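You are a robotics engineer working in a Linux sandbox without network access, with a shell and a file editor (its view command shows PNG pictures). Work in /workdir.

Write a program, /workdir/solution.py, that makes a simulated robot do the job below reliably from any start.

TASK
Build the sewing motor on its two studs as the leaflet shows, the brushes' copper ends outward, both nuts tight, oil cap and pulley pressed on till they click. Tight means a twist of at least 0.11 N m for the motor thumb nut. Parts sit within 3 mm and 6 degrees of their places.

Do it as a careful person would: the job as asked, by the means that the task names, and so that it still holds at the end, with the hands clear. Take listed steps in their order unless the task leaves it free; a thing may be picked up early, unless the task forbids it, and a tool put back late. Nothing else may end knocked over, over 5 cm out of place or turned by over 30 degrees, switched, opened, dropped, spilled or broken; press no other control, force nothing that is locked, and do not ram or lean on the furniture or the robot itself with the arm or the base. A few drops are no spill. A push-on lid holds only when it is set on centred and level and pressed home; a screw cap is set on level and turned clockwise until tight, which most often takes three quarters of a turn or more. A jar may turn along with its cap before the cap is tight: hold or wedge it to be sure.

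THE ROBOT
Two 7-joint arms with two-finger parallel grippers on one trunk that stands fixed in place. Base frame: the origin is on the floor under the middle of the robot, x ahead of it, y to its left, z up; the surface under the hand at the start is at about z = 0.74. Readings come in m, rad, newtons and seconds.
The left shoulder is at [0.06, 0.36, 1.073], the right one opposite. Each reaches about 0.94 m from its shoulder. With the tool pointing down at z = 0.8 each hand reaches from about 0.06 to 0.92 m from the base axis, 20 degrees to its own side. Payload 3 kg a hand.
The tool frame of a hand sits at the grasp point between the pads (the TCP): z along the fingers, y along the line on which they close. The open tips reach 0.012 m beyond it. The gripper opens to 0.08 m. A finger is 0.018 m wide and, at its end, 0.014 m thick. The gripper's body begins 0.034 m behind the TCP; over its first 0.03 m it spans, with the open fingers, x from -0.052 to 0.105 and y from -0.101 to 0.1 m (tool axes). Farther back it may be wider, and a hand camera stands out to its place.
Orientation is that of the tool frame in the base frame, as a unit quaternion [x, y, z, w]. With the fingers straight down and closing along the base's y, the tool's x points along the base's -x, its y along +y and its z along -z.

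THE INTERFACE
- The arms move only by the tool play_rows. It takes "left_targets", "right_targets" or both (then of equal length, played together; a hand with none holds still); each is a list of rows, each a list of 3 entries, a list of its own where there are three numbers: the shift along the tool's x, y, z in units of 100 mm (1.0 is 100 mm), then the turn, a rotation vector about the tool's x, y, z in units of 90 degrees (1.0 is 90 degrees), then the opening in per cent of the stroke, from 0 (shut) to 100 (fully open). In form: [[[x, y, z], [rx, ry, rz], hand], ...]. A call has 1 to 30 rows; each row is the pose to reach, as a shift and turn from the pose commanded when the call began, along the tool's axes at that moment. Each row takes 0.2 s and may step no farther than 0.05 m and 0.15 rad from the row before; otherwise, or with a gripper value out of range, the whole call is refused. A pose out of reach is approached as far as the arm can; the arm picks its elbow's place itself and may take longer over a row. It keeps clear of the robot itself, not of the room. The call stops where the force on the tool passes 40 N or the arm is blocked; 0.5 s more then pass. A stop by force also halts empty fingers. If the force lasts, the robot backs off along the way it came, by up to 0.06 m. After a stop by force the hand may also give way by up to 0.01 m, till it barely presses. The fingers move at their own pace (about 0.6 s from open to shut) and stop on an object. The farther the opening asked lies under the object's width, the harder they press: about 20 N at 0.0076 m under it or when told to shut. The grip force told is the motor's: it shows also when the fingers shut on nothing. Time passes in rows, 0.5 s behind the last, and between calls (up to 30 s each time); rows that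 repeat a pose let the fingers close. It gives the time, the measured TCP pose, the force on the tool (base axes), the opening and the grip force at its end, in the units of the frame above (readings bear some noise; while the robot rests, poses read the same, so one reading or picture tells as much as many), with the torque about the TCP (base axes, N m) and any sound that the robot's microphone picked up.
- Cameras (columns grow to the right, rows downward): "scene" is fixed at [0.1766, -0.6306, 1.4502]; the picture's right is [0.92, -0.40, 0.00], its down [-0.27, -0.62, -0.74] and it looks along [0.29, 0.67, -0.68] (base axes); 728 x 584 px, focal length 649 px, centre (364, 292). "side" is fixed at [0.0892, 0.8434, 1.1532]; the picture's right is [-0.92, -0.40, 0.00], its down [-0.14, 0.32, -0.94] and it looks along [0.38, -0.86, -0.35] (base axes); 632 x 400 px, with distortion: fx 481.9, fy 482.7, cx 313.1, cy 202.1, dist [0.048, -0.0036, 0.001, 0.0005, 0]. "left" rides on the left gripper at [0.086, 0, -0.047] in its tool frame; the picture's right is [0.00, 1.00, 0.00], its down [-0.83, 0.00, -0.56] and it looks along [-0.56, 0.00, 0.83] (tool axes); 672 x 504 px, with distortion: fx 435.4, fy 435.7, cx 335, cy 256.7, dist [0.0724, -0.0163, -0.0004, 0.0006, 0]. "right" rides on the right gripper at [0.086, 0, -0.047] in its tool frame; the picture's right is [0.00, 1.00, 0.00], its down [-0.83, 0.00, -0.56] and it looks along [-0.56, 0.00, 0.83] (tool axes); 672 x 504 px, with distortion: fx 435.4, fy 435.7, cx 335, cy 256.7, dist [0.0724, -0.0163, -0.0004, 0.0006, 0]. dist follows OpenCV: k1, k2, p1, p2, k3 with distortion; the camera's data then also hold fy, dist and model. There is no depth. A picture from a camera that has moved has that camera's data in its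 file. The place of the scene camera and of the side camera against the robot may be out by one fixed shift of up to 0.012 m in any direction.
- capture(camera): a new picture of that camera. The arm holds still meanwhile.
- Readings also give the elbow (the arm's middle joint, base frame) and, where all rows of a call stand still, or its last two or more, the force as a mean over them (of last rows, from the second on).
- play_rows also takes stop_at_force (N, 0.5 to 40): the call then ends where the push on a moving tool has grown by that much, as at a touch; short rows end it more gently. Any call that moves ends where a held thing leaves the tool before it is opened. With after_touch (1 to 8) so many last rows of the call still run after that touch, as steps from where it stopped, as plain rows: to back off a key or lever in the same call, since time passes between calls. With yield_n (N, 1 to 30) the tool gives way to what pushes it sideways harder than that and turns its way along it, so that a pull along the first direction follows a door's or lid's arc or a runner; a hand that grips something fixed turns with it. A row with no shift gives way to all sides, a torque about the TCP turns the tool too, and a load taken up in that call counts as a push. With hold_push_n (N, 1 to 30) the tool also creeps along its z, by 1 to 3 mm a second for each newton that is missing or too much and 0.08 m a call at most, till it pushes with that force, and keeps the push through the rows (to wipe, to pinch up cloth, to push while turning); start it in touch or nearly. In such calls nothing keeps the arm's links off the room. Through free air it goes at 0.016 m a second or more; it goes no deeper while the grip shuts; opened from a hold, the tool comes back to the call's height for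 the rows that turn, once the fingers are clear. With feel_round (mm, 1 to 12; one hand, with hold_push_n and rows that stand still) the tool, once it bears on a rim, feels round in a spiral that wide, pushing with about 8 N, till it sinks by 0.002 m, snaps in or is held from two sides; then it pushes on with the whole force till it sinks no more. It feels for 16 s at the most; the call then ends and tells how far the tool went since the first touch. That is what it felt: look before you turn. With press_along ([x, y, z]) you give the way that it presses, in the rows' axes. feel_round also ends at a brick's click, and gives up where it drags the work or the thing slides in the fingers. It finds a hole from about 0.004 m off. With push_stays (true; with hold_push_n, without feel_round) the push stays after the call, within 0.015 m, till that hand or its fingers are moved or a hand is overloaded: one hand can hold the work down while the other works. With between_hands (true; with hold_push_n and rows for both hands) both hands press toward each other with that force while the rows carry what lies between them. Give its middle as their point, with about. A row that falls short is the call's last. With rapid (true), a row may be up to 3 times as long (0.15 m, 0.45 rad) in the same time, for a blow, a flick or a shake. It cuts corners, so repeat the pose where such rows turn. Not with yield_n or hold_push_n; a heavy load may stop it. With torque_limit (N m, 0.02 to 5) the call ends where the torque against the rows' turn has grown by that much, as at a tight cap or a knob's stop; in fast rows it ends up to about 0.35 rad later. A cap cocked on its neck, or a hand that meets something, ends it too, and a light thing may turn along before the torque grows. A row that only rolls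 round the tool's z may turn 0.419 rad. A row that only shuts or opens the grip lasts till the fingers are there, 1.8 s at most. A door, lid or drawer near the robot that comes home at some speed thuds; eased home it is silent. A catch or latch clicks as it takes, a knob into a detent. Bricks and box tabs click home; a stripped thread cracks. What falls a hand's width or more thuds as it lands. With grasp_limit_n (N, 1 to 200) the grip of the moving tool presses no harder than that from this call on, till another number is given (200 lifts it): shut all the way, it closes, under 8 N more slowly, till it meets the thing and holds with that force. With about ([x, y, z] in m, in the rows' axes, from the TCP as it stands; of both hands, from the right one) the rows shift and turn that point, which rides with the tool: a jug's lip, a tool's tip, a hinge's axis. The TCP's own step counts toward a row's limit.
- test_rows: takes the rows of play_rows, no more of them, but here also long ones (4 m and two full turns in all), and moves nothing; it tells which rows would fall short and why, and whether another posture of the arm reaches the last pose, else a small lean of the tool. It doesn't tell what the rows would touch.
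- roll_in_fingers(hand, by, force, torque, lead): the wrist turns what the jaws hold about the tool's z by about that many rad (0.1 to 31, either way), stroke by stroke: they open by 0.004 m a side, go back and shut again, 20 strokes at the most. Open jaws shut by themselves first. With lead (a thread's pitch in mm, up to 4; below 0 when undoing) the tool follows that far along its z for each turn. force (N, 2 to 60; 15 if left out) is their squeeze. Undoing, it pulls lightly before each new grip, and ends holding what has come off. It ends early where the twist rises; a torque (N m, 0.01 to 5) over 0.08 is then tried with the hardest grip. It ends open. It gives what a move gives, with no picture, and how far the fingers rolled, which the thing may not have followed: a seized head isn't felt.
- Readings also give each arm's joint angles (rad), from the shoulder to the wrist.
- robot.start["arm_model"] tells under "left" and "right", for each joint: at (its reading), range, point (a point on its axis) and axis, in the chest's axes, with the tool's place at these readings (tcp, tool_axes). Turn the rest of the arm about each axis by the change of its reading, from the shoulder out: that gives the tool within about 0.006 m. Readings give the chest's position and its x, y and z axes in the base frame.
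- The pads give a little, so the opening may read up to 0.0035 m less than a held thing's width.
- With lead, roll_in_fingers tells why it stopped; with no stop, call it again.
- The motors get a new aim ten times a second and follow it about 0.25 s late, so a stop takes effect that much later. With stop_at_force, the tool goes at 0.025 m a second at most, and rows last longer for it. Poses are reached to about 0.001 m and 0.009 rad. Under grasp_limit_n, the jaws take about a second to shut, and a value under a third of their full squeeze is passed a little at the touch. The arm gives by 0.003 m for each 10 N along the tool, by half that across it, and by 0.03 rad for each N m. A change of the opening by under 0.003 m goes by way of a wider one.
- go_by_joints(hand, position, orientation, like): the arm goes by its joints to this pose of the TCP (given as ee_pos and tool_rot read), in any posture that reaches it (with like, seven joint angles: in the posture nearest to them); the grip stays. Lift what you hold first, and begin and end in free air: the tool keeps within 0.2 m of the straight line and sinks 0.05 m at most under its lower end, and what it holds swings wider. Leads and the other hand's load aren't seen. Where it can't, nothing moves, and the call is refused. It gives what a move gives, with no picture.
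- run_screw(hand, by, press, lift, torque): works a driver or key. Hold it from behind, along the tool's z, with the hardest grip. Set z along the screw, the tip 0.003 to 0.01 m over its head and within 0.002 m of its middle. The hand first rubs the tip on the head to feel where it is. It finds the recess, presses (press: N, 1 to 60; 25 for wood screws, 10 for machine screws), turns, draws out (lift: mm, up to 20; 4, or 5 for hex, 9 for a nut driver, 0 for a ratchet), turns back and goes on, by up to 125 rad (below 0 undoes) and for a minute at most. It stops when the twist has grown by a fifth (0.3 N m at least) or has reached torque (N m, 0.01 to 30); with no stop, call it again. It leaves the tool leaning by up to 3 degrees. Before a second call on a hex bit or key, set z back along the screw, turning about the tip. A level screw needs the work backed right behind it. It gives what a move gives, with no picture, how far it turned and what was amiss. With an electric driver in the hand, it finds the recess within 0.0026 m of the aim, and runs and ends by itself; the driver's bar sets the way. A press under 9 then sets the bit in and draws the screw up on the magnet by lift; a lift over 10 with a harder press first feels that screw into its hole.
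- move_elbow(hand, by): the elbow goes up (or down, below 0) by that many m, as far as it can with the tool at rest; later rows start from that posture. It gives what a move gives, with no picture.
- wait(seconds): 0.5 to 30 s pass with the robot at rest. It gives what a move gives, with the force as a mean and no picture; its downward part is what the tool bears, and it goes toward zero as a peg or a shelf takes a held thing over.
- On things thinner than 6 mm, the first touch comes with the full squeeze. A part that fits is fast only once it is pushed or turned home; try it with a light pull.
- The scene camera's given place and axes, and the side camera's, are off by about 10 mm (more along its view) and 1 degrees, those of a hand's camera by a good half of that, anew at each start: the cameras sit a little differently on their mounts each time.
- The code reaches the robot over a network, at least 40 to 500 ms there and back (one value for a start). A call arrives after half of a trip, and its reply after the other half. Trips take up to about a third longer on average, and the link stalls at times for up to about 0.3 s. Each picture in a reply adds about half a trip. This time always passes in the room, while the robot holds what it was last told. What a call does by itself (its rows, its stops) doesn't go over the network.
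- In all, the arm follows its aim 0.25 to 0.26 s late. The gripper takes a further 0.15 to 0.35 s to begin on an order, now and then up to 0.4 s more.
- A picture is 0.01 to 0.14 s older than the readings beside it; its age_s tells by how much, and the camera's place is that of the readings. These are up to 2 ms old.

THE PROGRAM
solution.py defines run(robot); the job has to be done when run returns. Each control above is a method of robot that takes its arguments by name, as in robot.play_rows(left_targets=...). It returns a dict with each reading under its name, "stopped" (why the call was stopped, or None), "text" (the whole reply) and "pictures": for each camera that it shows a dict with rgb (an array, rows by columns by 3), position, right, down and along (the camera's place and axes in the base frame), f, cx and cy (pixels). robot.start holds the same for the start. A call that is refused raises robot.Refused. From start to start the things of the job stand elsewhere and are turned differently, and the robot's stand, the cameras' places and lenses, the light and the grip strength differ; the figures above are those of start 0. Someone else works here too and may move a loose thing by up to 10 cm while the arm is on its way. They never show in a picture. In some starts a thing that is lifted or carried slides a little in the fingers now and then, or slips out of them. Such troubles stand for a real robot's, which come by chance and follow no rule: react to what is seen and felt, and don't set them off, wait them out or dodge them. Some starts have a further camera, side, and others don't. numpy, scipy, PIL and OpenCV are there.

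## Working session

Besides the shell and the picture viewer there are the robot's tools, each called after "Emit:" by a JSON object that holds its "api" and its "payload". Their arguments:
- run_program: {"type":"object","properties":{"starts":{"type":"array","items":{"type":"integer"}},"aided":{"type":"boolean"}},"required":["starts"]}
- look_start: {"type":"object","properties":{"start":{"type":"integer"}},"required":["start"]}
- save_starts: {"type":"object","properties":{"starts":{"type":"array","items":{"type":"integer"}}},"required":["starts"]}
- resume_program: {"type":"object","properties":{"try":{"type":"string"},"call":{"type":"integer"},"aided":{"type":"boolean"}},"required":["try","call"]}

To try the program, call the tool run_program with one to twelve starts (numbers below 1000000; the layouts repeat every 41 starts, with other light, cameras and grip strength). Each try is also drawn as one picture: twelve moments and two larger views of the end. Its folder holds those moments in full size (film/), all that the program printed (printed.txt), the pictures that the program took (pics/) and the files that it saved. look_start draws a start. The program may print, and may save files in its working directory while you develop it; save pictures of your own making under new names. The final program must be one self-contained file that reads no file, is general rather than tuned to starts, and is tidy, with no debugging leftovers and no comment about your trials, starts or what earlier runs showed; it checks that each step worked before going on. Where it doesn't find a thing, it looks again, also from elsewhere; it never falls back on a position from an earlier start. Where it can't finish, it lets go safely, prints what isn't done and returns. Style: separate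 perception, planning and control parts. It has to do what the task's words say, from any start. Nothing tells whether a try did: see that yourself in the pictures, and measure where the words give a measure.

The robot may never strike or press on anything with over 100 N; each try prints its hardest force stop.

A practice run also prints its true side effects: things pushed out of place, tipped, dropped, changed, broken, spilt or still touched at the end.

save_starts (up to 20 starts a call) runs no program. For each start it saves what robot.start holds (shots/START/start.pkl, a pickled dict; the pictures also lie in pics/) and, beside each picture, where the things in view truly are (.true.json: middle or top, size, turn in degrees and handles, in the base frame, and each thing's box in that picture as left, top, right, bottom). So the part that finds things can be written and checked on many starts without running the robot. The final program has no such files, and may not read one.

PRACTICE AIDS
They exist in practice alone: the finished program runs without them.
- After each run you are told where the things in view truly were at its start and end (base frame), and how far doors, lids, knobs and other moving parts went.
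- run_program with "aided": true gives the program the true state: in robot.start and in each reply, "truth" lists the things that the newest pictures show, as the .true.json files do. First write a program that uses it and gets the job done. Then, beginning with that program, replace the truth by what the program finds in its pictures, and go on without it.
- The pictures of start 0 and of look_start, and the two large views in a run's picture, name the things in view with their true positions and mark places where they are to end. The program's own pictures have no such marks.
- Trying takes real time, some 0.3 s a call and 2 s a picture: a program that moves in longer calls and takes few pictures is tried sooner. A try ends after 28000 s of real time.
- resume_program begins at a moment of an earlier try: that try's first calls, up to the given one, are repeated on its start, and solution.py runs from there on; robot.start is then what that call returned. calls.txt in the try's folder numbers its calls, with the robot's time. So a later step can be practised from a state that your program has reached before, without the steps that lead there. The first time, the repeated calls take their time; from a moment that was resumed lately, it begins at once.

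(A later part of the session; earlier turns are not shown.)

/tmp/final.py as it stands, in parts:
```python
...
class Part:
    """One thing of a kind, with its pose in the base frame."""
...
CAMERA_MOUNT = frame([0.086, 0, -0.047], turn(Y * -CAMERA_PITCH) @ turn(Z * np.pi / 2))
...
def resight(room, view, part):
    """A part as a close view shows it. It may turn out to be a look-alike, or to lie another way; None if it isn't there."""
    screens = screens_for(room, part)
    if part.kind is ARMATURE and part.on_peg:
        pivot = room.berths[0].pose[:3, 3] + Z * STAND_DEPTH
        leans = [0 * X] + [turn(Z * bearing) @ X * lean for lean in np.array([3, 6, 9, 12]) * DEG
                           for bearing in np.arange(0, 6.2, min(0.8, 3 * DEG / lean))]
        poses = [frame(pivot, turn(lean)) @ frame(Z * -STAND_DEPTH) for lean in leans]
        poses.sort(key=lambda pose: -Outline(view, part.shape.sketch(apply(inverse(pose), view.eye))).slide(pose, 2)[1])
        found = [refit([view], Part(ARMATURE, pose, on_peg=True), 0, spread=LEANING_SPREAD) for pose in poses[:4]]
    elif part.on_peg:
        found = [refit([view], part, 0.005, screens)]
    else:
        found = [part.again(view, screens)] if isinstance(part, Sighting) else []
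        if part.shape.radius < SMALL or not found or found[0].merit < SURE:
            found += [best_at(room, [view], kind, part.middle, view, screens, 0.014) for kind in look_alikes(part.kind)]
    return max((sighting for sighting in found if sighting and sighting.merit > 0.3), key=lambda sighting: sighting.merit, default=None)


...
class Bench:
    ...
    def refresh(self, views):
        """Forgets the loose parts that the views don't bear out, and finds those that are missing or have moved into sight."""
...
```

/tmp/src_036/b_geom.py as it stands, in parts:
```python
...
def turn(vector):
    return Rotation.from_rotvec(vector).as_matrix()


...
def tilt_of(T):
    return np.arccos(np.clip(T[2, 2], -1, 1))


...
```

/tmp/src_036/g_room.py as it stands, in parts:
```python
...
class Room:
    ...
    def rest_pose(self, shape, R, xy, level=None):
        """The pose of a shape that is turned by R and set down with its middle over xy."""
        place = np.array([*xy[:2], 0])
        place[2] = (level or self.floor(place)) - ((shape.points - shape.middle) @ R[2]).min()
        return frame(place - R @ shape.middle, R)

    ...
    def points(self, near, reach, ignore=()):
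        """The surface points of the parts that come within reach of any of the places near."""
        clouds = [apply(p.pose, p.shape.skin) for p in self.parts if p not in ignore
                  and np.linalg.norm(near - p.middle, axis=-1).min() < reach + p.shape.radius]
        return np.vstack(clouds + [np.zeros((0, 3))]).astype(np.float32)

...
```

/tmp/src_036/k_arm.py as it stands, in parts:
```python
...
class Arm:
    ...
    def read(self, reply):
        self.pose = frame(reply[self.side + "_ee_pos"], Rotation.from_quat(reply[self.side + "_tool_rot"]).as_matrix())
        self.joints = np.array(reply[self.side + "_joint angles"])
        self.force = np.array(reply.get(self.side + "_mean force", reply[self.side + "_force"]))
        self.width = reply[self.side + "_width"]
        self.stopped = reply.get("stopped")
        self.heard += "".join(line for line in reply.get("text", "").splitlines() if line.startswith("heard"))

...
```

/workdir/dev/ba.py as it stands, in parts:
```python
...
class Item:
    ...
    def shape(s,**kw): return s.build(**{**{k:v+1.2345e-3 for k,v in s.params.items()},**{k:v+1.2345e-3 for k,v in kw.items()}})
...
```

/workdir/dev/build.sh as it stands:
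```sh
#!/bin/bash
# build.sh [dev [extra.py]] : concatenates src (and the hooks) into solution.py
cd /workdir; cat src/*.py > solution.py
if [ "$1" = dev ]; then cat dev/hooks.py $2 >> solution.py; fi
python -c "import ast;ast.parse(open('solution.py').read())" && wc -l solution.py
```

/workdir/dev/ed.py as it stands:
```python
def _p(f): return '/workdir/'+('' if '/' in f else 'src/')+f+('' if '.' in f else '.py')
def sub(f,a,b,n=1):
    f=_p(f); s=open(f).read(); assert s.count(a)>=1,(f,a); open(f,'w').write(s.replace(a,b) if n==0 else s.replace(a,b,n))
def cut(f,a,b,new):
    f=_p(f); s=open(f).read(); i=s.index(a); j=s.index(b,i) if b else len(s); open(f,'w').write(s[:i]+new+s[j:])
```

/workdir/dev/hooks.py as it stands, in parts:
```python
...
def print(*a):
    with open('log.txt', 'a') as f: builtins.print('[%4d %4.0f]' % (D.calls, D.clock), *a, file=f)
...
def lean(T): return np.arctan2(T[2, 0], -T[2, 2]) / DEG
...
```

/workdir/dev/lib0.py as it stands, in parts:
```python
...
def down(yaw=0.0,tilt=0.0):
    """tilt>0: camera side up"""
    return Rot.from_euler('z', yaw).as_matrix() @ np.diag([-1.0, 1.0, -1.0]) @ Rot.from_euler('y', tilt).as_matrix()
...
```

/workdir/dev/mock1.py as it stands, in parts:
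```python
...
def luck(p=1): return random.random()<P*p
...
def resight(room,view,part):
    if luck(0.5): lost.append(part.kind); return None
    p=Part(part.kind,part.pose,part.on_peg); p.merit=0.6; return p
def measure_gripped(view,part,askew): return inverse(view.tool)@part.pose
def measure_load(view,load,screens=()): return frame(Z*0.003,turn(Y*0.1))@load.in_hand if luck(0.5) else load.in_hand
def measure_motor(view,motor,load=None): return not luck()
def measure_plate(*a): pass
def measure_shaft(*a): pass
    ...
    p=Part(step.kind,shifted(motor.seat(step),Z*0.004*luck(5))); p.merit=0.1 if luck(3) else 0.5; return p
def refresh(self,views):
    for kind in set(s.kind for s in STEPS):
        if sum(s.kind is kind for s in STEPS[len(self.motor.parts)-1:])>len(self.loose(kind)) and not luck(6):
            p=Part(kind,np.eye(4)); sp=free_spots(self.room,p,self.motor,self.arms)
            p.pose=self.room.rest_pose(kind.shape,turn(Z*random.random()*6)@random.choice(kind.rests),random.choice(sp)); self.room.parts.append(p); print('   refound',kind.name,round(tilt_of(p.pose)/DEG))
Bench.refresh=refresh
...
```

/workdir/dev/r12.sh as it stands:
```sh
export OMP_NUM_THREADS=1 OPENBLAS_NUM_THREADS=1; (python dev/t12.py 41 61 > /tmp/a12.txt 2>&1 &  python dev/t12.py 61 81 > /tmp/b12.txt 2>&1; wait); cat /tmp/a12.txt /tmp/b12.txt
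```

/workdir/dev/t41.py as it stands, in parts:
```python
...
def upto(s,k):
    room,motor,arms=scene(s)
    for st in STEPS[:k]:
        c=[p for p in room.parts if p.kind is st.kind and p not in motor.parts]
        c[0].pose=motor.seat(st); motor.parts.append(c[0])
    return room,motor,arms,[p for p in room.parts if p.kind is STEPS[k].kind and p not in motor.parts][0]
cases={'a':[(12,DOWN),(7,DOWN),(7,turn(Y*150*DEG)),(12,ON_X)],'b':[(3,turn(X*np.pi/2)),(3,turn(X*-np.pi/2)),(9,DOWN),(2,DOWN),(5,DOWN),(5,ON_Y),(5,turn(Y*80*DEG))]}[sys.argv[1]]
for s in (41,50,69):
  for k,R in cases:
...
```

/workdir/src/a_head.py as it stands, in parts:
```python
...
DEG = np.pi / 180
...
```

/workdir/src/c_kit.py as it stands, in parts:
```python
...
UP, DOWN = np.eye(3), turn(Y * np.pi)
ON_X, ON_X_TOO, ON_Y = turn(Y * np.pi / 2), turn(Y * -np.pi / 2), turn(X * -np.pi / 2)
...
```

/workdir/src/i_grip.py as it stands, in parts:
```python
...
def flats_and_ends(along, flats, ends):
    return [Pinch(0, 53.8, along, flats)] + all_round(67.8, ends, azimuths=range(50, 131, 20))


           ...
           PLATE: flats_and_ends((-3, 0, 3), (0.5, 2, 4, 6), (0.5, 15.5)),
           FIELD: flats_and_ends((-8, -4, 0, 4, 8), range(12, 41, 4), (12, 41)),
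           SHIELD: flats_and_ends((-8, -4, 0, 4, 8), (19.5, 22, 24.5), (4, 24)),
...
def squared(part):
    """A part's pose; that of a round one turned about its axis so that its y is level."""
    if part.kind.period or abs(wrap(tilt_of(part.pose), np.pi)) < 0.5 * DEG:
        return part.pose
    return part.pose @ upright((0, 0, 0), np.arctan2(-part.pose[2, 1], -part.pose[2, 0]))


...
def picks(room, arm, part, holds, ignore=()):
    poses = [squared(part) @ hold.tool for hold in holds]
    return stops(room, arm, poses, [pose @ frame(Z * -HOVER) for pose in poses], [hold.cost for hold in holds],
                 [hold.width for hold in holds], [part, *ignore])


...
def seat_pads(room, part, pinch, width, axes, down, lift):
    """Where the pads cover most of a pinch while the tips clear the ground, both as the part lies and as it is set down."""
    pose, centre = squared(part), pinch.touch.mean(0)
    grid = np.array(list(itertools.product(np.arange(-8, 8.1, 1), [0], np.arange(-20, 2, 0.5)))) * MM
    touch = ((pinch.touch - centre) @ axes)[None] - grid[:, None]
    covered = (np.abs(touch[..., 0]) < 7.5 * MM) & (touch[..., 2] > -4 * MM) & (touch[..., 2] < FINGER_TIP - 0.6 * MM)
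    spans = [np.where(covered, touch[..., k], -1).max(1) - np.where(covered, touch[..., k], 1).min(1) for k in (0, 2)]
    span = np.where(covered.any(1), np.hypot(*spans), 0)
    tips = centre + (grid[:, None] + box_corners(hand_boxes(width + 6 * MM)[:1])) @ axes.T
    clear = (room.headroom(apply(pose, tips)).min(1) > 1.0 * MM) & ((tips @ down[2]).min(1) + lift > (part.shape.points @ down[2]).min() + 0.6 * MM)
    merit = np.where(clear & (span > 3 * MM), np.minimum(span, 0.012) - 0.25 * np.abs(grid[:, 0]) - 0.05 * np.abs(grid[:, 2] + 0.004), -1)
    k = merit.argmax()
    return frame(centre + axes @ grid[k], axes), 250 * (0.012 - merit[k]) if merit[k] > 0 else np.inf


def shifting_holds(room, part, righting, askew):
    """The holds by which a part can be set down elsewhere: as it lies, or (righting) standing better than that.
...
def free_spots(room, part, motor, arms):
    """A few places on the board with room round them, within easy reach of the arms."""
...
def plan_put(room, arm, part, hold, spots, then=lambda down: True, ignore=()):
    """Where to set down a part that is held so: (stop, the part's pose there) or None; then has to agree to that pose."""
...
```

```bash
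cd /workdir; export OMP_NUM_THREADS=1 OPENBLAS_NUM_THREADS=1; grep -h "DROP field" runs/036_start*/log.txt | cut -c1-170; cat > /tmp/a.py <<'E'
import sys; sys.argv=['x','a']
src=open('/workdir/dev/t41.py').read(); exec(src[:src.index("cases=")])
for R in (turn(X*172*DEG),turn(Y*90*DEG)):
    random.seed(1); room,motor,arms,part=upto(41,5); room.parts.remove(part)
    sp=random.choice(free_spots(room,part,motor,arms)); part.pose=room.rest_pose(part.shape,turn(Z*1)@R,sp); room.parts.append(part)
    H=shifting_holds(room,part,True,False); print(len(H),[(round(lean(squared(part)@h.tool)),round(tilt_of(h.down)/DEG),mm_.round(0).tolist(),round(h.width*1e3)) for h in H[:6] for mm_ in [h.tool[:3,3]*1e3]])
    for pk in itertools.islice(picks(room,arms[0],part,H),3) if H else []:
        print(pk.cost,plan_put(room,arms[0],part,H[pk.index],free_spots(room,part,motor,arms[:1])) is not None)
E
python /tmp/a.py
```

```text
[ 151  381] DROP field stack from h74 v0.00 motor 294 looks [145, 148, 151] TRUE went 2 z24 tilt 0 base [ 222.6 -190.8] FOUND1 ['field stack at [502.3 349.4  23.8] tilt 0
[  87  147] DROP field stack from h196 v0.07 motor 76 looks [81, 84, 87] TRUE went 37 z24 tilt 0 base [ 92.9 -64.1] FOUND1 ['field stack at [529.  131.6  23.8] tilt 0 yaw
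[ 116  192] DROP field stack from h206 v0.18 motor 1 looks [110, 113, 116] TRUE went 173 z23 tilt 172 base [143.1 -98.9] FOUND1 ['field stack at [561.7 186.   23.8] tilt 
0 []
0 []
```

```bash
cd /workdir; export OMP_NUM_THREADS=1 OPENBLAS_NUM_THREADS=1; cat > /tmp/e6.py <<'E'
exec(open('/workdir/dev/ed.py').read())
sub('i_grip','''    merit = np.where(clear & (span''','''    points = (part.shape.points - centre) @ axes
    clear &= grid[:, 2] < points[np.abs(points[:, 0]) < 0.026, 2].min() + 0.0285
    merit = np.where(clear & (span''')
sub('i_grip','"""Where the pads cover most of a pinch while the tips clear the ground, both as the part lies and as it is set down."""',
 '"""Where the pads cover most of a pinch while the palm clears the part and the tips clear the ground, at both ends of the way."""')
sub('i_grip','flats_and_ends((-8, -4, 0, 4, 8), range(12, 41, 4), (12, 41))','flats_and_ends(range(-16, 17, 4), range(4, 41, 4), (4, 41))')
sub('dev/t41.py','for s in (41,50,69)','for s in (41,50)')
sub('dev/t41.py',"'a':[(12,DOWN),(7,DOWN),(7,turn(Y*150*DEG)),(12,ON_X)],'b':[(3,turn(X*np.pi/2)),(3,turn(X*-np.pi/2)),(9,DOWN),(2,DOWN),(5,DOWN),","'a':[(5,turn(X*172*DEG)),(5,turn(Y*172*DEG)),(5,turn(Y*90*DEG)@turn(Z*0.6)),(9,turn(Y*90*DEG)),(2,turn(Y*90*DEG))],'b':[(9,DOWN),(2,DOWN),")
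E
python /tmp/e6.py; (timeout 300 python dev/t41.py a > /tmp/o0.txt 2>&1 & timeout 300 python dev/t41.py b > /tmp/o1.txt 2>&1; wait); cat /tmp/o0.txt /tmp/o1.txt
```

```text
41 field stack [r t172 l-29>48 d111 h0 c6] [l t90 l-29>47 d14 h-0 c5] FIT l0 1s
41 field stack [l t172 l-29>44 d104 h-0 c5] [l t90 l39>-30 d21 h0 c7] FIT l-0 3s
41 field stack [r t90 l-29>47 d14 h0 c6] FIT l0 1s
41 upper shield [l t90 l-29>47 d14 h0 c6] FIT l0 1s
41 brush plate [r t90 l47>-29 d14 h0 c6] FIT l0 1s
50 field stack [r t172 l47>-30 d111 h0 c6] [l t90 l-29>47 d14 h0 c6] FIT l-0 1s
50 field stack [r t172 l-29>44 d104 h-0 c5] [l t90 l-29>47 d14 h-0 c6] FIT l0 1s
50 field stack [r t90 l-29>47 d14 h0 c6] FIT l-0 0s
50 upper shield [r t90 l47>-29 d14 h0 c5] FIT l-0 1s
50 brush plate [l t90 l-29>47 d14 h0 c6] FIT l-0 1s
41 upper shield [r t180 l-29>47 d104 h0 c5] [l t90 l-29>47 d14 h0 c5] FIT l0 1s
41 brush plate [r t180 l-29>47 d104 h0 c5] [r t90 l-29>47 d14 h-0 c6] FIT l-0 1s
41 field stack [l t90 l47>-29 d14 h0 c6] FIT l-0 1s
41 field stack [r t80 l-29>44 d7 h0 c4] FIT l0 1s
50 upper shield [r t180 l47>-29 d104 h0 c4] [l t90 l-29>47 d14 h0 c5] FIT l0 1s
50 brush plate [l t180 l47>-29 d104 h0 c5] [l t90 l-29>47 d14 h-0 c5] FIT l0 1s
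50 field stack [r t90 l47>-29 d14 h0 c5] FIT l0 1s
50 field stack [r t80 l-29>44 d7 h0 c4] FIT l0 1s
```

```bash
cd /workdir; export OMP_NUM_THREADS=1 OPENBLAS_NUM_THREADS=1; cat > /tmp/e7.py <<'E'
exec(open('/workdir/dev/ed.py').read())
sub('dev/mock1.py','''    if luck(0.5): lost.append(part.kind); return None
    p=Part(part.kind,part.pose,part.on_peg); p.merit=0.6; return p
''','''    if luck(0.5): lost.append(part.kind); return None
    p=Part(part.kind,part.pose,part.on_peg,part.sure); p.merit=0.6; return p
def identify(room,views,kinds,part):
    if luck(3) or not kinds: return None
    p=Part(part.kind if part.kind in kinds else kinds[0],part.pose); p.merit=0.4 if luck(5) else 0.6; return p
''')
sub('dev/mock1.py','def refresh(self,views):','def refresh(self,views,thorough=False):')
sub('dev/mock1.py',"[0].pose\nView=V","[0].pose; s.eye=(s.tool@CAMERA_MOUNT)[:3,3]\nView=V")
sub('dev/mock1.py',"random.choice(sp)); self.room","random.choice(sp)); p.merit=0.5; self.room")
E
python /tmp/e7.py; cat src/*.py >/tmp/final.py; python dev/names.py /tmp/final.py; (timeout 400 python dev/mock1.py 45 > /tmp/o0.txt 2>&1 & timeout 400 python dev/mock1.py 78 > /tmp/o1.txt 2>&1; wait); cat /tmp/o0.txt /tmp/o1.txt | cut -c1-200
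```

```text
undefined []
unused ['run']
attrs set, never read set()
plan_shift unused {'down'}
edges unused {'eye'}
==== 45
lower wick: the fingers didn't get round the oil wick
brush plate: the fingers didn't get round the brush plate
upper bush: the fingers didn't get round the bearing bush
The motor is built.
45 calls 578 48s
==== 78
no clear way for the right arm
   refound bearing bush 0
lower bush: the lower bush has slid in the fingers
lower bush: the fingers didn't get round the bearing bush
lower wick: the lower wick has slid in the fingers
no clear way for the right arm
The motor is built.
78 calls 512 44s
```

```bash
cd /workdir; export OMP_NUM_THREADS=1 OPENBLAS_NUM_THREADS=1; cp /tmp/a12.txt /tmp/a12_old.txt; cp /tmp/b12.txt /tmp/b12_old.txt; bash dev/r12.sh > /tmp/r12.txt; wc -l /tmp/r12.txt; grep -E "\*\*|MISSING|Error" /tmp/r12.txt | cut -c1-300; echo; for f in /tmp/r12.txt; do grep -o "SKEW\|SHAFT\|BLOCK" $f | sort | uniq -c; done; cat /tmp/a12_old.txt /tmp/b12_old.txt | grep -o "SKEW\|SHAFT\|BLOCK\|\*\*\|MISSING" | sort | uniq -c; (timeout 200 python dev/t8.py 41 48 > /tmp/a.txt 2>&1 &  timeout 200 python dev/t8.py 58 65 > /tmp/b.txt 2>&1; wait); cat /tmp/a.txt /tmp/b.txt | sed -E 's/( (stack|armature|shield|plate|cap|bush|brush) 0\.[4-9][0-9],?)//g; s/ (nut|pulley) 0\.[4-9][0-9] r0,?( |$)/ /g; s/ (nut|pulley) 0\.[4-9][0-9] r0,?( |$)/ /g'
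```

```text
40 /tmp/r12.txt
59 5s [brush r t0 l30>30 d0 c3] MISSING second brush [armature r t90 l-29>61 d0 c4] MISSING pulley
61 6s [plate r t0 l30>30 d0 c3] MISSING second brush [armature l t90 l-29>61 d0 c4]
69 5s MISSING second brush [armature l t90 l-29>61 d0 c4]

      5 SHAFT
      5 SKEW
      4 MISSING
      5 SHAFT
      5 SKEW
41 36s 12 
42 36s 12 nut 0.54 r1,
43 46s 12 **bush 0.59 r0 tilt0 (bearing bush d0 t180), 
44 71s 12 stack 0.35, 
58 28s 12 pulley 0.44 r2
59 42s 11 
60 76s 12 pulley 0.43 r2
```

```bash
cd /workdir; cp -r src /tmp/src_037; bash dev/build.sh dev; cat dev/tr.sh
```

```text
2944 solution.py
#!/bin/bash
# tr.sh RUNPREFIX : the troubles of each try
for d in /workdir/runs/$1*; do echo "#### $(basename $d) $(grep -h 'END real' $d/log.txt)"; grep -E '^\[ *[0-9]+ +[0-9]+\] [a-zA-Z]' $d/log.txt | grep -v "END real" | sed -e 's/  */ /g' -e 's/\[ /[/' | cut -c1-${2:-130}; done
```

Emit:
{"api": "run_program", "payload": {"starts": [208,209,210,212,218,220,223,225,226,227,238,241], "aided": true}}

```text
start 208: the program ran to its end; ended at 1882 s after 1158 calls; force stops 0; side effects: none; picture: runs/037_start208/film.png
truly, at the start (base frame, m): lower end shield middle [0.336, -0.004, 0.825], turned -16.0 degrees; bearing bush middle [0.284, -0.113, 0.759], turned 43.0 degrees; felt oil wick middle [0.33, 0.176, 0.761], turned -90.0 degrees; bearing bush middle [0.471, 0.171, 0.759], turned 29.0 degrees; felt oil wick middle [0.33, -0.196, 0.761], turned -90.0 degrees; brush plate middle [0.445, 0.346, 0.76], turned -95.0 degrees; carbon brush middle [0.243, 0.169, 0.746], turned 103.0 degrees; carbon brush middle [0.543, 0.045, 0.758], turned -9.0 degrees; field stack middle [0.482, -0.026, 0.776], turned 72.0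 degrees; armature middle [0.519, 0.31, 0.77], turned -96.0 degrees; cooling fan middle [0.41, -0.135, 0.762], turned -90.0 degrees; thrust washer middle [0.41, -0.205, 0.763], turned -90.0 degrees; upper end shield middle [0.528, -0.14, 0.764], turned 95.0 degrees; stud sleeve middle [0.33, -0.26, 0.761], turned -90.0 degrees; stud sleeve middle [0.33, -0.32, 0.761], turned -90.0 degrees; oil cap middle [0.254, -0.34, 0.751], turned -69.0 degrees
truly, at the end (base frame, m): lower end shield middle [0.322, -0.018, 0.825], turned -52.0 degrees; brush plate middle [0.322, -0.017, 0.802], turned 128.0 degrees; carbon brush middle [0.336, -0.007, 0.803], turned -52.0 degrees; field stack middle [0.322, -0.017, 0.834], turned 128.0 degrees; cooling fan middle [0.322, -0.017, 0.861], turned -123.0 degrees; upper end shield middle [0.322, -0.017, 0.864], turned 128.0 degrees; stud sleeve middle [0.339, -0.038, 0.882], turned -106.0 degrees; stud sleeve middle [0.306, 0.004, 0.882], turned -106.0 degrees; oil cap middle [0.322, -0.017, 0.882], turned -41.0 degrees; motor thumb nut middle [0.339, -0.038, 0.894], turned 54.0 degrees; motor thumb nut middle [0.306, 0.003, 0.894], turned 43.0 degrees; belt pulley middle [0.322, -0.017, 0.897], turned -99.0 degrees; folded red t-shirt middle [0.365, 0.7, 0.771], turned -89.0 degrees; folded blue shorts middle [0.37, -0.722, 0.763], turned -90.0 degrees; folded red t-shirt middle [0.375, 0.705, 0.75], turned -91.0 degrees; folded blue shorts middle [0.356, -0.73, 0.747], turned -91.0 degrees
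[1154 1880] The motor is built.

start 209: the program ran to its end; ended at 1932 s after 1237 calls; force stops 1, the hardest at 40 N; side effects: none; picture: runs/037_start209/film.png
truly, at the start (base frame, m): lower end shield middle [0.479, 0.072, 0.825], turned -36.0 degrees; bearing bush middle [0.338, 0.501, 0.748], turned 180.0 degrees; felt oil wick middle [0.33, 0.276, 0.761], turned -90.0 degrees; bearing bush middle [0.237, 0.274, 0.747], turned -26.0 degrees; felt oil wick middle [0.33, -0.096, 0.761], turned -90.0 degrees; brush plate middle [0.482, -0.08, 0.76], turned -82.0 degrees; carbon brush middle [0.291, 0.136, 0.758], turned -111.0 degrees; carbon brush middle [0.464, 0.425, 0.758], turned 72.0 degrees; field stack middle [0.401, 0.216, 0.776], turned 129.0 degrees; armature middle [0.413, 0.406, 0.769], turned -34.0 degrees; cooling fan middle [0.41, -0.035, 0.762], turned -90.0 degrees; thrust washer middle [0.41, -0.105, 0.763], turned -90.0 degrees; upper end shield middle [0.595, -0.232, 0.76], turned 126.0 degrees; stud sleeve middle [0.33, -0.16, 0.761], turned -90.0 degrees; stud sleeve middle [0.33, -0.22, 0.761], turned -90.0 degrees; oil cap middle [0.369, 0.037, 0.757], turned 139.0 degrees
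truly, at the end (base frame, m): lower end shield middle [0.468, 0.075, 0.825], turned -51.0 degrees; brush plate middle [0.468, 0.076, 0.802], turned -51.0 degrees; carbon brush middle [0.481, 0.086, 0.803], turned -51.0 degrees; field stack middle [0.468, 0.076, 0.834], turned 129.0 degrees; cooling fan middle [0.469, 0.076, 0.861], turned -66.0 degrees; upper end shield middle [0.468, 0.076, 0.864], turned 129.0 degrees; stud sleeve middle [0.485, 0.054, 0.882], turned -87.0 degrees; stud sleeve middle [0.452, 0.096, 0.882], turned -74.0 degrees; oil cap middle [0.469, 0.076, 0.882], turned 119.0 degrees; motor thumb nut middle [0.485, 0.055, 0.894], turned -89.0 degrees; motor thumb nut middle [0.451, 0.096, 0.894], turned -31.0 degrees; belt pulley middle [0.469, 0.076, 0.897], turned -51.0 degrees; folded blue shorts middle [0.37, -0.622, 0.763], turned -90.0 degrees; folded blue shorts middle [0.356, -0.63, 0.747], turned -91.0 degrees; folded red t-shirt middle [0.365, 0.8, 0.771], turned -89.0 degrees; folded red t-shirt middle [0.375, 0.805, 0.75], turned -91.0 degrees
[1233 1932] The motor is built.

start 210: the program ran to its end; ended at 261 s after 159 calls; force stops 0; side effects: mo plate is still touched; picture: runs/037_start210/film.png
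truly, at the start (base frame, m): lower end shield middle [0.416, 0.08, 0.825], turned 29.0 degrees; bearing bush middle [0.513, 0.303, 0.759], turned 23.0 degrees; felt oil wick middle [0.33, 0.276, 0.761], turned -90.0 degrees; bearing bush middle [0.454, -0.017, 0.759], turned -23.0 degrees; felt oil wick middle [0.33, -0.096, 0.761], turned -90.0 degrees; brush plate middle [0.259, 0.426, 0.757], turned 23.0 degrees; carbon brush middle [0.506, 0.335, 0.758], turned -57.0 degrees; carbon brush middle [0.362, 0.473, 0.758], turned -46.0 degrees; field stack middle [0.255, 0.162, 0.773], turned 155.0 degrees; armature middle [0.474, 0.442, 0.769], turned 146.0 degrees; cooling fan middle [0.41, -0.035, 0.762], turned -90.0 degrees; thrust washer middle [0.41, -0.105, 0.763], turned -90.0 degrees; upper end shield middle [0.419, -0.196, 0.764], turned -90.0 degrees; stud sleeve middle [0.33, -0.16, 0.761], turned -90.0 degrees; stud sleeve middle [0.33, -0.22, 0.761], turned -90.0 degrees; oil cap middle [0.365, -0.305, 0.757], turned 106.0 degrees
truly, at the end (base frame, m): lower end shield middle [0.416, 0.08, 0.825], turned 29.0 degrees; bearing bush middle [0.513, 0.303, 0.759], turned 23.0 degrees; felt oil wick middle [0.416, 0.08, 0.787], turned -106.0 degrees; bearing bush middle [0.416, 0.08, 0.784], turned -54.0 degrees; felt oil wick middle [0.33, -0.096, 0.761], turned -90.0 degrees; brush plate middle [0.259, 0.426, 0.797], turned 23.0 degrees; carbon brush middle [0.506, 0.335, 0.758], turned -57.0 degrees; carbon brush middle [0.362, 0.473, 0.758], turned -46.0 degrees; field stack middle [0.255, 0.162, 0.773], turned 155.0 degrees; armature middle [0.474, 0.442, 0.769], turned 146.0 degrees; cooling fan middle [0.41, -0.035, 0.762], turned -90.0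 degrees; thrust washer middle [0.41, -0.105, 0.763], turned -90.0 degrees; upper end shield middle [0.419, -0.196, 0.764], turned -90.0 degrees; stud sleeve middle [0.33, -0.16, 0.761], turned -90.0 degrees; stud sleeve middle [0.33, -0.22, 0.761], turned -90.0 degrees; oil cap middle [0.365, -0.305, 0.757], turned 106.0 degrees
[ 155  255] Not done: the brush plate isn't fitted; the first brush isn't fitted; the second brush isn't fitted; the field stack isn't fitted; the arm

start 212: the program ran to its end; ended at 1588 s after 1041 calls; force stops 0; side effects: none; picture: runs/037_start212/film.png
truly, at the start (base frame, m): lower end shield middle [0.536, 0.006, 0.825], turned 89.0 degrees; bearing bush middle [0.481, 0.3, 0.759], turned 60.0 degrees; felt oil wick middle [0.43, 0.176, 0.761], turned -90.0 degrees; bearing bush middle [0.61, -0.349, 0.759], turned 4.0 degrees; felt oil wick middle [0.43, -0.196, 0.761], turned -90.0 degrees; brush plate middle [0.622, 0.171, 0.76], turned 12.0 degrees; carbon brush middle [0.389, -0.008, 0.758], turned -27.0 degrees; carbon brush middle [0.407, 0.125, 0.758], turned 114.0 degrees; field stack middle [0.526, 0.362, 0.776], turned -9.0 degrees; armature middle [0.458, 0.036, 0.769], turned -176.0 degrees; cooling fan middle [0.51, -0.135, 0.762], turned -90.0 degrees; thrust washer middle [0.51, -0.205, 0.763], turned -90.0 degrees; upper end shield middle [0.631, -0.19, 0.764], turned 159.0 degrees; stud sleeve middle [0.43, -0.26, 0.761], turned -90.0 degrees; stud sleeve middle [0.43, -0.32, 0.761], turned -90.0 degrees; oil cap middle [0.349, -0.153, 0.745], turned 67.0 degrees
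truly, at the end (base frame, m): lower end shield middle [0.535, 0.006, 0.825], turned 79.0 degrees; brush plate middle [0.536, 0.007, 0.802], turned 79.0 degrees; carbon brush middle [0.519, 0.01, 0.803], turned 79.0 degrees; field stack middle [0.536, 0.006, 0.834], turned -101.0 degrees; cooling fan middle [0.535, 0.007, 0.861], turned -85.0 degrees; upper end shield middle [0.535, 0.007, 0.864], turned -101.0 degrees; stud sleeve middle [0.53, -0.02, 0.882], turned -79.0 degrees; stud sleeve middle [0.54, 0.032, 0.882], turned -103.0 degrees; oil cap middle [0.535, 0.007, 0.882], turned -20.0 degrees; motor thumb nut middle [0.53, -0.02, 0.894], turned 165.0 degrees; motor thumb nut middle [0.54, 0.032, 0.894], turned 27.0 degrees; belt pulley middle [0.536, 0.007, 0.897], turned 82.0 degrees; folded red t-shirt middle [0.465, 0.7, 0.771], turned -89.0 degrees; folded blue shorts middle [0.47, -0.722, 0.763], turned -90.0 degrees; folded red t-shirt middle [0.475, 0.705, 0.75], turned -91.0 degrees; folded blue shorts middle [0.456, -0.73, 0.747], turned -91.0 degrees
[1037 1587] The motor is built.

start 218: the program ran to its end; ended at 1781 s after 1057 calls; force stops 0; side effects: none; picture: runs/037_start218/film.png
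truly, at the start (base frame, m): lower end shield middle [0.408, 0.061, 0.825], turned -62.0 degrees; bearing bush middle [0.608, 0.304, 0.759], turned 2.0 degrees; felt oil wick middle [0.43, 0.276, 0.761], turned -90.0 degrees; bearing bush middle [0.702, -0.153, 0.747], turned 127.0 degrees; felt oil wick middle [0.43, -0.096, 0.761], turned -90.0 degrees; brush plate middle [0.559, 0.213, 0.76], turned -45.0 degrees; carbon brush middle [0.661, 0.165, 0.758], turned 154.0 degrees; carbon brush middle [0.498, 0.415, 0.758], turned 79.0 degrees; field stack middle [0.502, 0.471, 0.776], turned -87.0 degrees; armature middle [0.396, 0.178, 0.769], turned 88.0 degrees; cooling fan middle [0.51, -0.035, 0.762], turned -90.0 degrees; thrust washer middle [0.51, -0.105, 0.763], turned -90.0 degrees; upper end shield middle [0.632, -0.07, 0.764], turned -54.0 degrees; stud sleeve middle [0.43, -0.16, 0.761], turned -90.0 degrees; stud sleeve middle [0.43, -0.22, 0.761], turned -90.0 degrees; oil cap middle [0.654, 0.082, 0.757], turned 82.0 degrees
truly, at the end (base frame, m): lower end shield middle [0.403, 0.064, 0.825], turned -88.0 degrees; brush plate middle [0.404, 0.065, 0.802], turned -88.0 degrees; field stack middle [0.404, 0.065, 0.834], turned 92.0 degrees; upper end shield middle [0.404, 0.064, 0.864], turned -88.0 degrees; stud sleeve middle [0.403, 0.091, 0.882], turned -72.0 degrees; oil cap middle [0.404, 0.064, 0.882], turned -155.0 degrees; motor thumb nut middle [0.402, 0.091, 0.894], turned 0.0 degrees; motor thumb nut middle [0.404, 0.038, 0.894], turned 42.0 degrees; belt pulley middle [0.403, 0.064, 0.897], turned 60.0 degrees; folded blue shorts middle [0.47, -0.622, 0.763], turned -90.0 degrees; folded blue shorts middle [0.456, -0.63, 0.747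], turned -91.0 degrees; folded red t-shirt middle [0.465, 0.8, 0.771], turned -89.0 degrees; folded red t-shirt middle [0.475, 0.805, 0.75], turned -91.0 degrees
[1053 1780] The motor is built.

start 220: the program ran to its end; ended at 1614 s after 1095 calls; force stops 0; side effects: none; picture: runs/037_start220/film.png
truly, at the start (base frame, m): lower end shield middle [0.545, 0.055, 0.825], turned 176.0 degrees; bearing bush middle [0.412, -0.017, 0.759], turned -94.0 degrees; felt oil wick middle [0.38, 0.226, 0.761], turned -90.0 degrees; bearing bush middle [0.366, 0.103, 0.759], turned 108.0 degrees; felt oil wick middle [0.38, -0.146, 0.761], turned -90.0 degrees; brush plate middle [0.465, 0.258, 0.76], turned 26.0 degrees; carbon brush middle [0.347, 0.325, 0.758], turned -124.0 degrees; carbon brush middle [0.299, 0.241, 0.746], turned -128.0 degrees; field stack middle [0.463, 0.399, 0.776], turned 15.0 degrees; armature middle [0.581, 0.139, 0.769], turned 67.0 degrees; cooling fan middle [0.46, -0.085, 0.762], turned -90.0 degrees; thrust washer middle [0.46, -0.155, 0.763], turned -90.0 degrees; upper end shield middle [0.312, -0.006, 0.763], turned 49.0 degrees; stud sleeve middle [0.38, -0.21, 0.761], turned -90.0 degrees; stud sleeve middle [0.38, -0.27, 0.761], turned -90.0 degrees; oil cap middle [0.59, -0.309, 0.757], turned 111.0 degrees
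truly, at the end (base frame, m): lower end shield middle [0.569, 0.046, 0.825], turned 151.0 degrees; felt oil wick middle [0.569, 0.046, 0.787], turned -104.0 degrees; brush plate middle [0.569, 0.046, 0.802], turned -29.0 degrees; carbon brush middle [0.561, 0.031, 0.803], turned 151.0 degrees; field stack middle [0.57, 0.046, 0.834], turned -29.0 degrees; cooling fan middle [0.569, 0.047, 0.861], turned -105.0 degrees; upper end shield middle [0.569, 0.046, 0.864], turned -29.0 degrees; stud sleeve middle [0.546, 0.059, 0.882], turned -91.0 degrees; oil cap middle [0.569, 0.046, 0.882], turned -174.0 degrees; motor thumb nut middle [0.592, 0.034, 0.894], turned 139.0 degrees; motor thumb nut middle [0.546, 0.059, 0.894], turned 53.0 degrees; belt pulley middle [0.569, 0.047, 0.897], turned -17.0 degrees; folded blue shorts middle [0.42, -0.672, 0.763], turned -90.0 degrees; folded red t-shirt middle [0.415, 0.75, 0.771], turned -89.0 degrees; folded blue shorts middle [0.406, -0.68, 0.747], turned -91.0 degrees; folded red t-shirt middle [0.425, 0.755, 0.75], turned -91.0 degrees
[1091 1614] The motor is built.

start 223: the program ran to its end; ended at 1871 s after 1112 calls; force stops 0; side effects: none; picture: runs/037_start223/film.png
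truly, at the start (base frame, m): lower end shield middle [0.455, -0.06, 0.825], turned -90.0 degrees; bearing bush middle [0.354, 0.163, 0.759], turned -165.0 degrees; felt oil wick middle [0.33, 0.126, 0.761], turned -90.0 degrees; bearing bush middle [0.309, -0.122, 0.759], turned -77.0 degrees; felt oil wick middle [0.33, -0.246, 0.761], turned -90.0 degrees; brush plate middle [0.338, 0.252, 0.76], turned 170.0 degrees; carbon brush middle [0.253, 0.281, 0.746], turned 178.0 degrees; carbon brush middle [0.562, 0.027, 0.758], turned -102.0 degrees; field stack middle [0.259, -0.053, 0.774], turned 27.0 degrees; armature middle [0.415, 0.279, 0.77], turned -54.0 degrees; cooling fan middle [0.41, -0.185, 0.762], turned -90.0 degrees; thrust washer middle [0.41, -0.255, 0.763], turned -90.0 degrees; upper end shield middle [0.494, -0.195, 0.764], turned 113.0 degrees; stud sleeve middle [0.33, -0.31, 0.761], turned -90.0 degrees; stud sleeve middle [0.33, -0.37, 0.761], turned -90.0 degrees; oil cap middle [0.473, -0.447, 0.757], turned 94.0 degrees
truly, at the end (base frame, m): lower end shield middle [0.453, -0.073, 0.825], turned -104.0 degrees; brush plate middle [0.453, -0.073, 0.802], turned 77.0 degrees; field stack middle [0.453, -0.073, 0.834], turned -103.0 degrees; upper end shield middle [0.453, -0.073, 0.864], turned 77.0 degrees; stud sleeve middle [0.459, -0.047, 0.882], turned -86.0 degrees; oil cap middle [0.453, -0.073, 0.882], turned 100.0 degrees; motor thumb nut middle [0.447, -0.099, 0.894], turned -65.0 degrees; motor thumb nut middle [0.459, -0.047, 0.894], turned 26.0 degrees; belt pulley middle [0.454, -0.074, 0.897], turned 124.0 degrees; folded red t-shirt middle [0.365, 0.65, 0.771], turned -89.0 degrees; folded blue shorts middle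 [0.37, -0.772, 0.763], turned -90.0 degrees; folded red t-shirt middle [0.375, 0.655, 0.75], turned -91.0 degrees; folded blue shorts middle [0.356, -0.78, 0.747], turned -91.0 degrees; blue shorts middle [0.596, -0.595, 0.771]
[1108 1869] The motor is built.

start 225: the program ran to its end; ended at 1905 s after 1205 calls; force stops 0; side effects: none; picture: runs/037_start225/film.png
truly, at the start (base frame, m): lower end shield middle [0.386, 0.072, 0.825], turned 63.0 degrees; bearing bush middle [0.287, 0.01, 0.759], turned -170.0 degrees; felt oil wick middle [0.33, 0.226, 0.761], turned -90.0 degrees; bearing bush middle [0.526, -0.274, 0.759], turned -2.0 degrees; felt oil wick middle [0.33, -0.146, 0.761], turned -90.0 degrees; brush plate middle [0.272, 0.359, 0.76], turned -178.0 degrees; carbon brush middle [0.344, 0.323, 0.758], turned -104.0 degrees; carbon brush middle [0.568, 0.247, 0.758], turned -34.0 degrees; field stack middle [0.499, 0.154, 0.776], turned 2.0 degrees; armature middle [0.538, 0.3, 0.769], turned -147.0 degrees; cooling fan middle [0.41, -0.085, 0.762], turned -90.0 degrees; thrust washer middle [0.41, -0.155, 0.763], turned -90.0 degrees; upper end shield middle [0.513, 0.051, 0.764], turned -40.0 degrees; stud sleeve middle [0.33, -0.21, 0.761], turned -90.0 degrees; stud sleeve middle [0.33, -0.27, 0.761], turned -90.0 degrees; oil cap middle [0.353, -0.351, 0.757], turned 170.0 degrees
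truly, at the end (base frame, m): lower end shield middle [0.387, 0.082, 0.825], turned 43.0 degrees; felt oil wick middle [0.388, 0.082, 0.787], turned -89.0 degrees; brush plate middle [0.387, 0.083, 0.802], turned -137.0 degrees; carbon brush middle [0.376, 0.095, 0.803], turned 43.0 degrees; field stack middle [0.387, 0.082, 0.834], turned 43.0 degrees; armature middle [0.387, 0.082, 0.84], turned 173.0 degrees; cooling fan middle [0.387, 0.083, 0.861], turned -107.0 degrees; upper end shield middle [0.387, 0.082, 0.864], turned -137.0 degrees; stud sleeve middle [0.367, 0.064, 0.882], turned -84.0 degrees; stud sleeve middle [0.406, 0.101, 0.882], turned -73.0 degrees; oil cap middle [0.387, 0.082, 0.882], turned 93.0 degrees; motor thumb nut middle [0.406, 0.1, 0.894], turned 146.0 degrees; motor thumb nut middle [0.367, 0.064, 0.894], turned -75.0 degrees; belt pulley middle [0.387, 0.082, 0.897], turned -19.0 degrees; folded blue shorts middle [0.37, -0.672, 0.763], turned -90.0 degrees; folded red t-shirt middle [0.365, 0.75, 0.771], turned -89.0 degrees
[1201 1904] The motor is built.

start 226: the program ran to its end; ended at 2506 s after 1414 calls; force stops 0; side effects: none; picture: runs/037_start226/film.png
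truly, at the start (base frame, m): lower end shield middle [0.515, 0.119, 0.825], turned -173.0 degrees; bearing bush middle [0.439, 0.408, 0.759], turned -69.0 degrees; felt oil wick middle [0.33, 0.276, 0.761], turned -90.0 degrees; bearing bush middle [0.251, -0.193, 0.748], turned 89.0 degrees; felt oil wick middle [0.33, -0.096, 0.761], turned -90.0 degrees; brush plate middle [0.299, 0.356, 0.76], turned -75.0 degrees; carbon brush middle [0.41, 0.458, 0.758], turned -106.0 degrees; carbon brush middle [0.278, 0.437, 0.758], turned -57.0 degrees; field stack middle [0.535, 0.34, 0.776], turned -103.0 degrees; armature middle [0.285, 0.133, 0.769], turned -92.0 degrees; cooling fan middle [0.41, -0.035, 0.762], turned -90.0 degrees; thrust washer middle [0.41, -0.105, 0.763], turned -90.0 degrees; upper end shield middle [0.558, -0.224, 0.764], turned 125.0 degrees; stud sleeve middle [0.33, -0.16, 0.761], turned -90.0 degrees; stud sleeve middle [0.33, -0.22, 0.761], turned -90.0 degrees; oil cap middle [0.265, -0.138, 0.755], turned -145.0 degrees
truly, at the end (base frame, m): lower end shield middle [0.526, 0.133, 0.825], turned 168.0 degrees; brush plate middle [0.527, 0.132, 0.802], turned 168.0 degrees; field stack middle [0.527, 0.132, 0.834], turned 168.0 degrees; armature middle [0.527, 0.133, 0.84], turned 105.0 degrees; cooling fan middle [0.527, 0.134, 0.861], turned 21.0 degrees; upper end shield middle [0.527, 0.132, 0.864], turned 168.0 degrees; stud sleeve middle [0.553, 0.127, 0.882], turned -79.0 degrees; stud sleeve middle [0.501, 0.138, 0.882], turned -94.0 degrees; oil cap middle [0.527, 0.134, 0.882], turned -158.0 degrees; motor thumb nut middle [0.5, 0.138, 0.896], turned -107.0 degrees; motor thumb nut middle [0.552, 0.127, 0.894], turned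 -117.0 degrees; belt pulley middle [0.454, -0.224, 0.76], turned -117.0 degrees; folded blue shorts middle [0.37, -0.622, 0.763], turned -90.0 degrees; folded blue shorts middle [0.356, -0.63, 0.747], turned -91.0 degrees; folded red t-shirt middle [0.365, 0.8, 0.771], turned -89.0 degrees; folded red t-shirt middle [0.375, 0.805, 0.75], turned -91.0 degrees
[1410 2505] Not done: the second nut isn't fitted; the pulley isn't fitted

start 227: the program ran to its end; ended at 1783 s after 1216 calls; force stops 0; side effects: none; picture: runs/037_start227/film.png
truly, at the start (base frame, m): lower end shield middle [0.506, 0.01, 0.825], turned 174.0 degrees; bearing bush middle [0.336, 0.031, 0.747], turned 165.0 degrees; felt oil wick middle [0.43, 0.226, 0.761], turned -90.0 degrees; bearing bush middle [0.584, 0.109, 0.759], turned -59.0 degrees; felt oil wick middle [0.43, -0.146, 0.761], turned -90.0 degrees; brush plate middle [0.365, 0.098, 0.759], turned -24.0 degrees; carbon brush middle [0.412, 0.352, 0.758], turned 98.0 degrees; carbon brush middle [0.526, 0.22, 0.758], turned 10.0 degrees; field stack middle [0.648, 0.314, 0.776], turned 34.0 degrees; armature middle [0.652, 0.161, 0.769], turned -55.0 degrees; cooling fan middle [0.51, -0.085, 0.762], turned -90.0 degrees; thrust washer middle [0.51, -0.155, 0.763], turned -90.0 degrees; upper end shield middle [0.544, -0.337, 0.764], turned 14.0 degrees; stud sleeve middle [0.43, -0.21, 0.761], turned -90.0 degrees; stud sleeve middle [0.43, -0.27, 0.761], turned -90.0 degrees; oil cap middle [0.388, -0.022, 0.757], turned -127.0 degrees
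truly, at the end (base frame, m): lower end shield middle [0.512, 0.007, 0.825], turned 160.0 degrees; felt oil wick middle [0.512, 0.007, 0.787], turned -93.0 degrees; brush plate middle [0.512, 0.007, 0.802], turned -20.0 degrees; carbon brush middle [0.507, -0.009, 0.803], turned 160.0 degrees; field stack middle [0.512, 0.007, 0.834], turned -20.0 degrees; armature middle [0.513, 0.007, 0.84], turned -86.0 degrees; cooling fan middle [0.513, 0.008, 0.861], turned -155.0 degrees; upper end shield middle [0.512, 0.007, 0.864], turned -20.0 degrees; stud sleeve middle [0.537, -0.003, 0.882], turned -87.0 degrees; stud sleeve middle [0.487, 0.016, 0.882], turned -84.0 degrees; oil cap middle [0.512, 0.007, 0.882], turned -120.0 degrees; motor thumb nut middle [0.537, -0.002, 0.894], turned -58.0 degrees; motor thumb nut middle [0.487, 0.016, 0.894], turned 88.0 degrees; belt pulley middle [0.513, 0.007, 0.897], turned -144.0 degrees; folded blue shorts middle [0.47, -0.672, 0.763], turned -90.0 degrees; folded red t-shirt middle [0.465, 0.75, 0.771], turned -89.0 degrees
[1212 1783] The motor is built.

start 238: the program ran to its end; ended at 2159 s after 1248 calls; force stops 0; side effects: mo nut is still touched; picture: runs/037_start238/film.png
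truly, at the start (base frame, m): lower end shield middle [0.381, 0.018, 0.825], turned 54.0 degrees; bearing bush middle [0.594, 0.341, 0.759], turned 114.0 degrees; felt oil wick middle [0.38, 0.226, 0.761], turned -90.0 degrees; bearing bush middle [0.335, 0.14, 0.759], turned 38.0 degrees; felt oil wick middle [0.38, -0.146, 0.761], turned -90.0 degrees; brush plate middle [0.446, 0.429, 0.76], turned -20.0 degrees; carbon brush middle [0.472, 0.174, 0.758], turned 65.0 degrees; carbon brush middle [0.394, 0.113, 0.758], turned 66.0 degrees; field stack middle [0.304, 0.3, 0.772], turned -64.0 degrees; armature middle [0.507, 0.112, 0.769], turned -150.0 degrees; cooling fan middle [0.46, -0.085, 0.762], turned -90.0 degrees; thrust washer middle [0.46, -0.155, 0.763], turned -90.0 degrees; upper end shield middle [0.576, -0.039, 0.764], turned 65.0 degrees; stud sleeve middle [0.38, -0.21, 0.761], turned -90.0 degrees; stud sleeve middle [0.38, -0.27, 0.761], turned -90.0 degrees; oil cap middle [0.569, 0.066, 0.757], turned -128.0 degrees
truly, at the end (base frame, m): lower end shield middle [0.366, 0.036, 0.825], turned 10.0 degrees; brush plate middle [0.367, 0.036, 0.802], turned -170.0 degrees; carbon brush middle [0.369, 0.019, 0.803], turned -170.0 degrees; field stack middle [0.366, 0.036, 0.834], turned 11.0 degrees; armature middle [0.366, 0.035, 0.84], turned -99.0 degrees; cooling fan middle [0.366, 0.035, 0.861], turned -63.0 degrees; upper end shield middle [0.366, 0.035, 0.864], turned 10.0 degrees; stud sleeve middle [0.34, 0.031, 0.882], turned -103.0 degrees; stud sleeve middle [0.392, 0.04, 0.882], turned -93.0 degrees; oil cap middle [0.366, 0.034, 0.882], turned 31.0 degrees; motor thumb nut middle [0.34, 0.031, 0.894], turned 105.0 degrees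; motor thumb nut middle [0.393, 0.04, 0.894], turned 33.0 degrees; belt pulley middle [0.623, -0.272, 0.76], turned -36.0 degrees; sewing motor board middle [0.474, 0.039, 0.753], turned -90.0 degrees; folded red t-shirt middle [0.415, 0.75, 0.771], turned -89.0 degrees; folded red t-shirt middle [0.425, 0.755, 0.75], turned -91.0 degrees

start 241: the program ran to its end; ended at 1724 s after 1097 calls; force stops 0; side effects: none; picture: runs/037_start241/film.png
truly, at the start (base frame, m): lower end shield middle [0.435, 0.077, 0.825], turned 45.0 degrees; bearing bush middle [0.251, 0.318, 0.747], turned 14.0 degrees; felt oil wick middle [0.33, 0.276, 0.761], turned -90.0 degrees; bearing bush middle [0.554, 0.081, 0.759], turned 44.0 degrees; felt oil wick middle [0.33, -0.096, 0.761], turned -90.0 degrees; brush plate middle [0.346, 0.42, 0.76], turned -65.0 degrees; carbon brush middle [0.565, 0.144, 0.758], turned -33.0 degrees; carbon brush middle [0.56, 0.173, 0.758], turned -104.0 degrees; field stack middle [0.552, 0.394, 0.776], turned -83.0 degrees; armature middle [0.374, 0.214, 0.769], turned -77.0 degrees; cooling fan middle [0.41, -0.035, 0.762], turned -90.0 degrees; thrust washer middle [0.41, -0.105, 0.763], turned -90.0 degrees; upper end shield middle [0.284, 0.068, 0.764], turned -152.0 degrees; stud sleeve middle [0.33, -0.16, 0.761], turned -90.0 degrees; stud sleeve middle [0.33, -0.22, 0.761], turned -90.0 degrees; oil cap middle [0.336, -0.319, 0.753], turned 0.0 degrees
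truly, at the end (base frame, m): lower end shield middle [0.433, 0.083, 0.825], turned 19.0 degrees; felt oil wick middle [0.434, 0.083, 0.787], turned -115.0 degrees; brush plate middle [0.434, 0.083, 0.802], turned 19.0 degrees; carbon brush middle [0.429, 0.099, 0.803], turned 19.0 degrees; field stack middle [0.434, 0.083, 0.834], turned -161.0 degrees; armature middle [0.434, 0.083, 0.84], turned 119.0 degrees; cooling fan middle [0.435, 0.083, 0.861], turned -130.0 degrees; upper end shield middle [0.434, 0.083, 0.864], turned -161.0 degrees; stud sleeve middle [0.459, 0.092, 0.882], turned -98.0 degrees; stud sleeve middle [0.409, 0.074, 0.882], turned -20.0 degrees; oil cap middle [0.434, 0.083, 0.882], turned 94.0 degrees; motor thumb nut middle [0.408, 0.075, 0.894], turned -59.0 degrees; motor thumb nut middle [0.459, 0.092, 0.894], turned -7.0 degrees; belt pulley middle [0.434, 0.083, 0.897], turned -1.0 degrees; folded blue shorts middle [0.37, -0.622, 0.763], turned -90.0 degrees; folded blue shorts middle [0.356, -0.63, 0.747], turned -91.0 degrees
[1093 1723] The motor is built.
```

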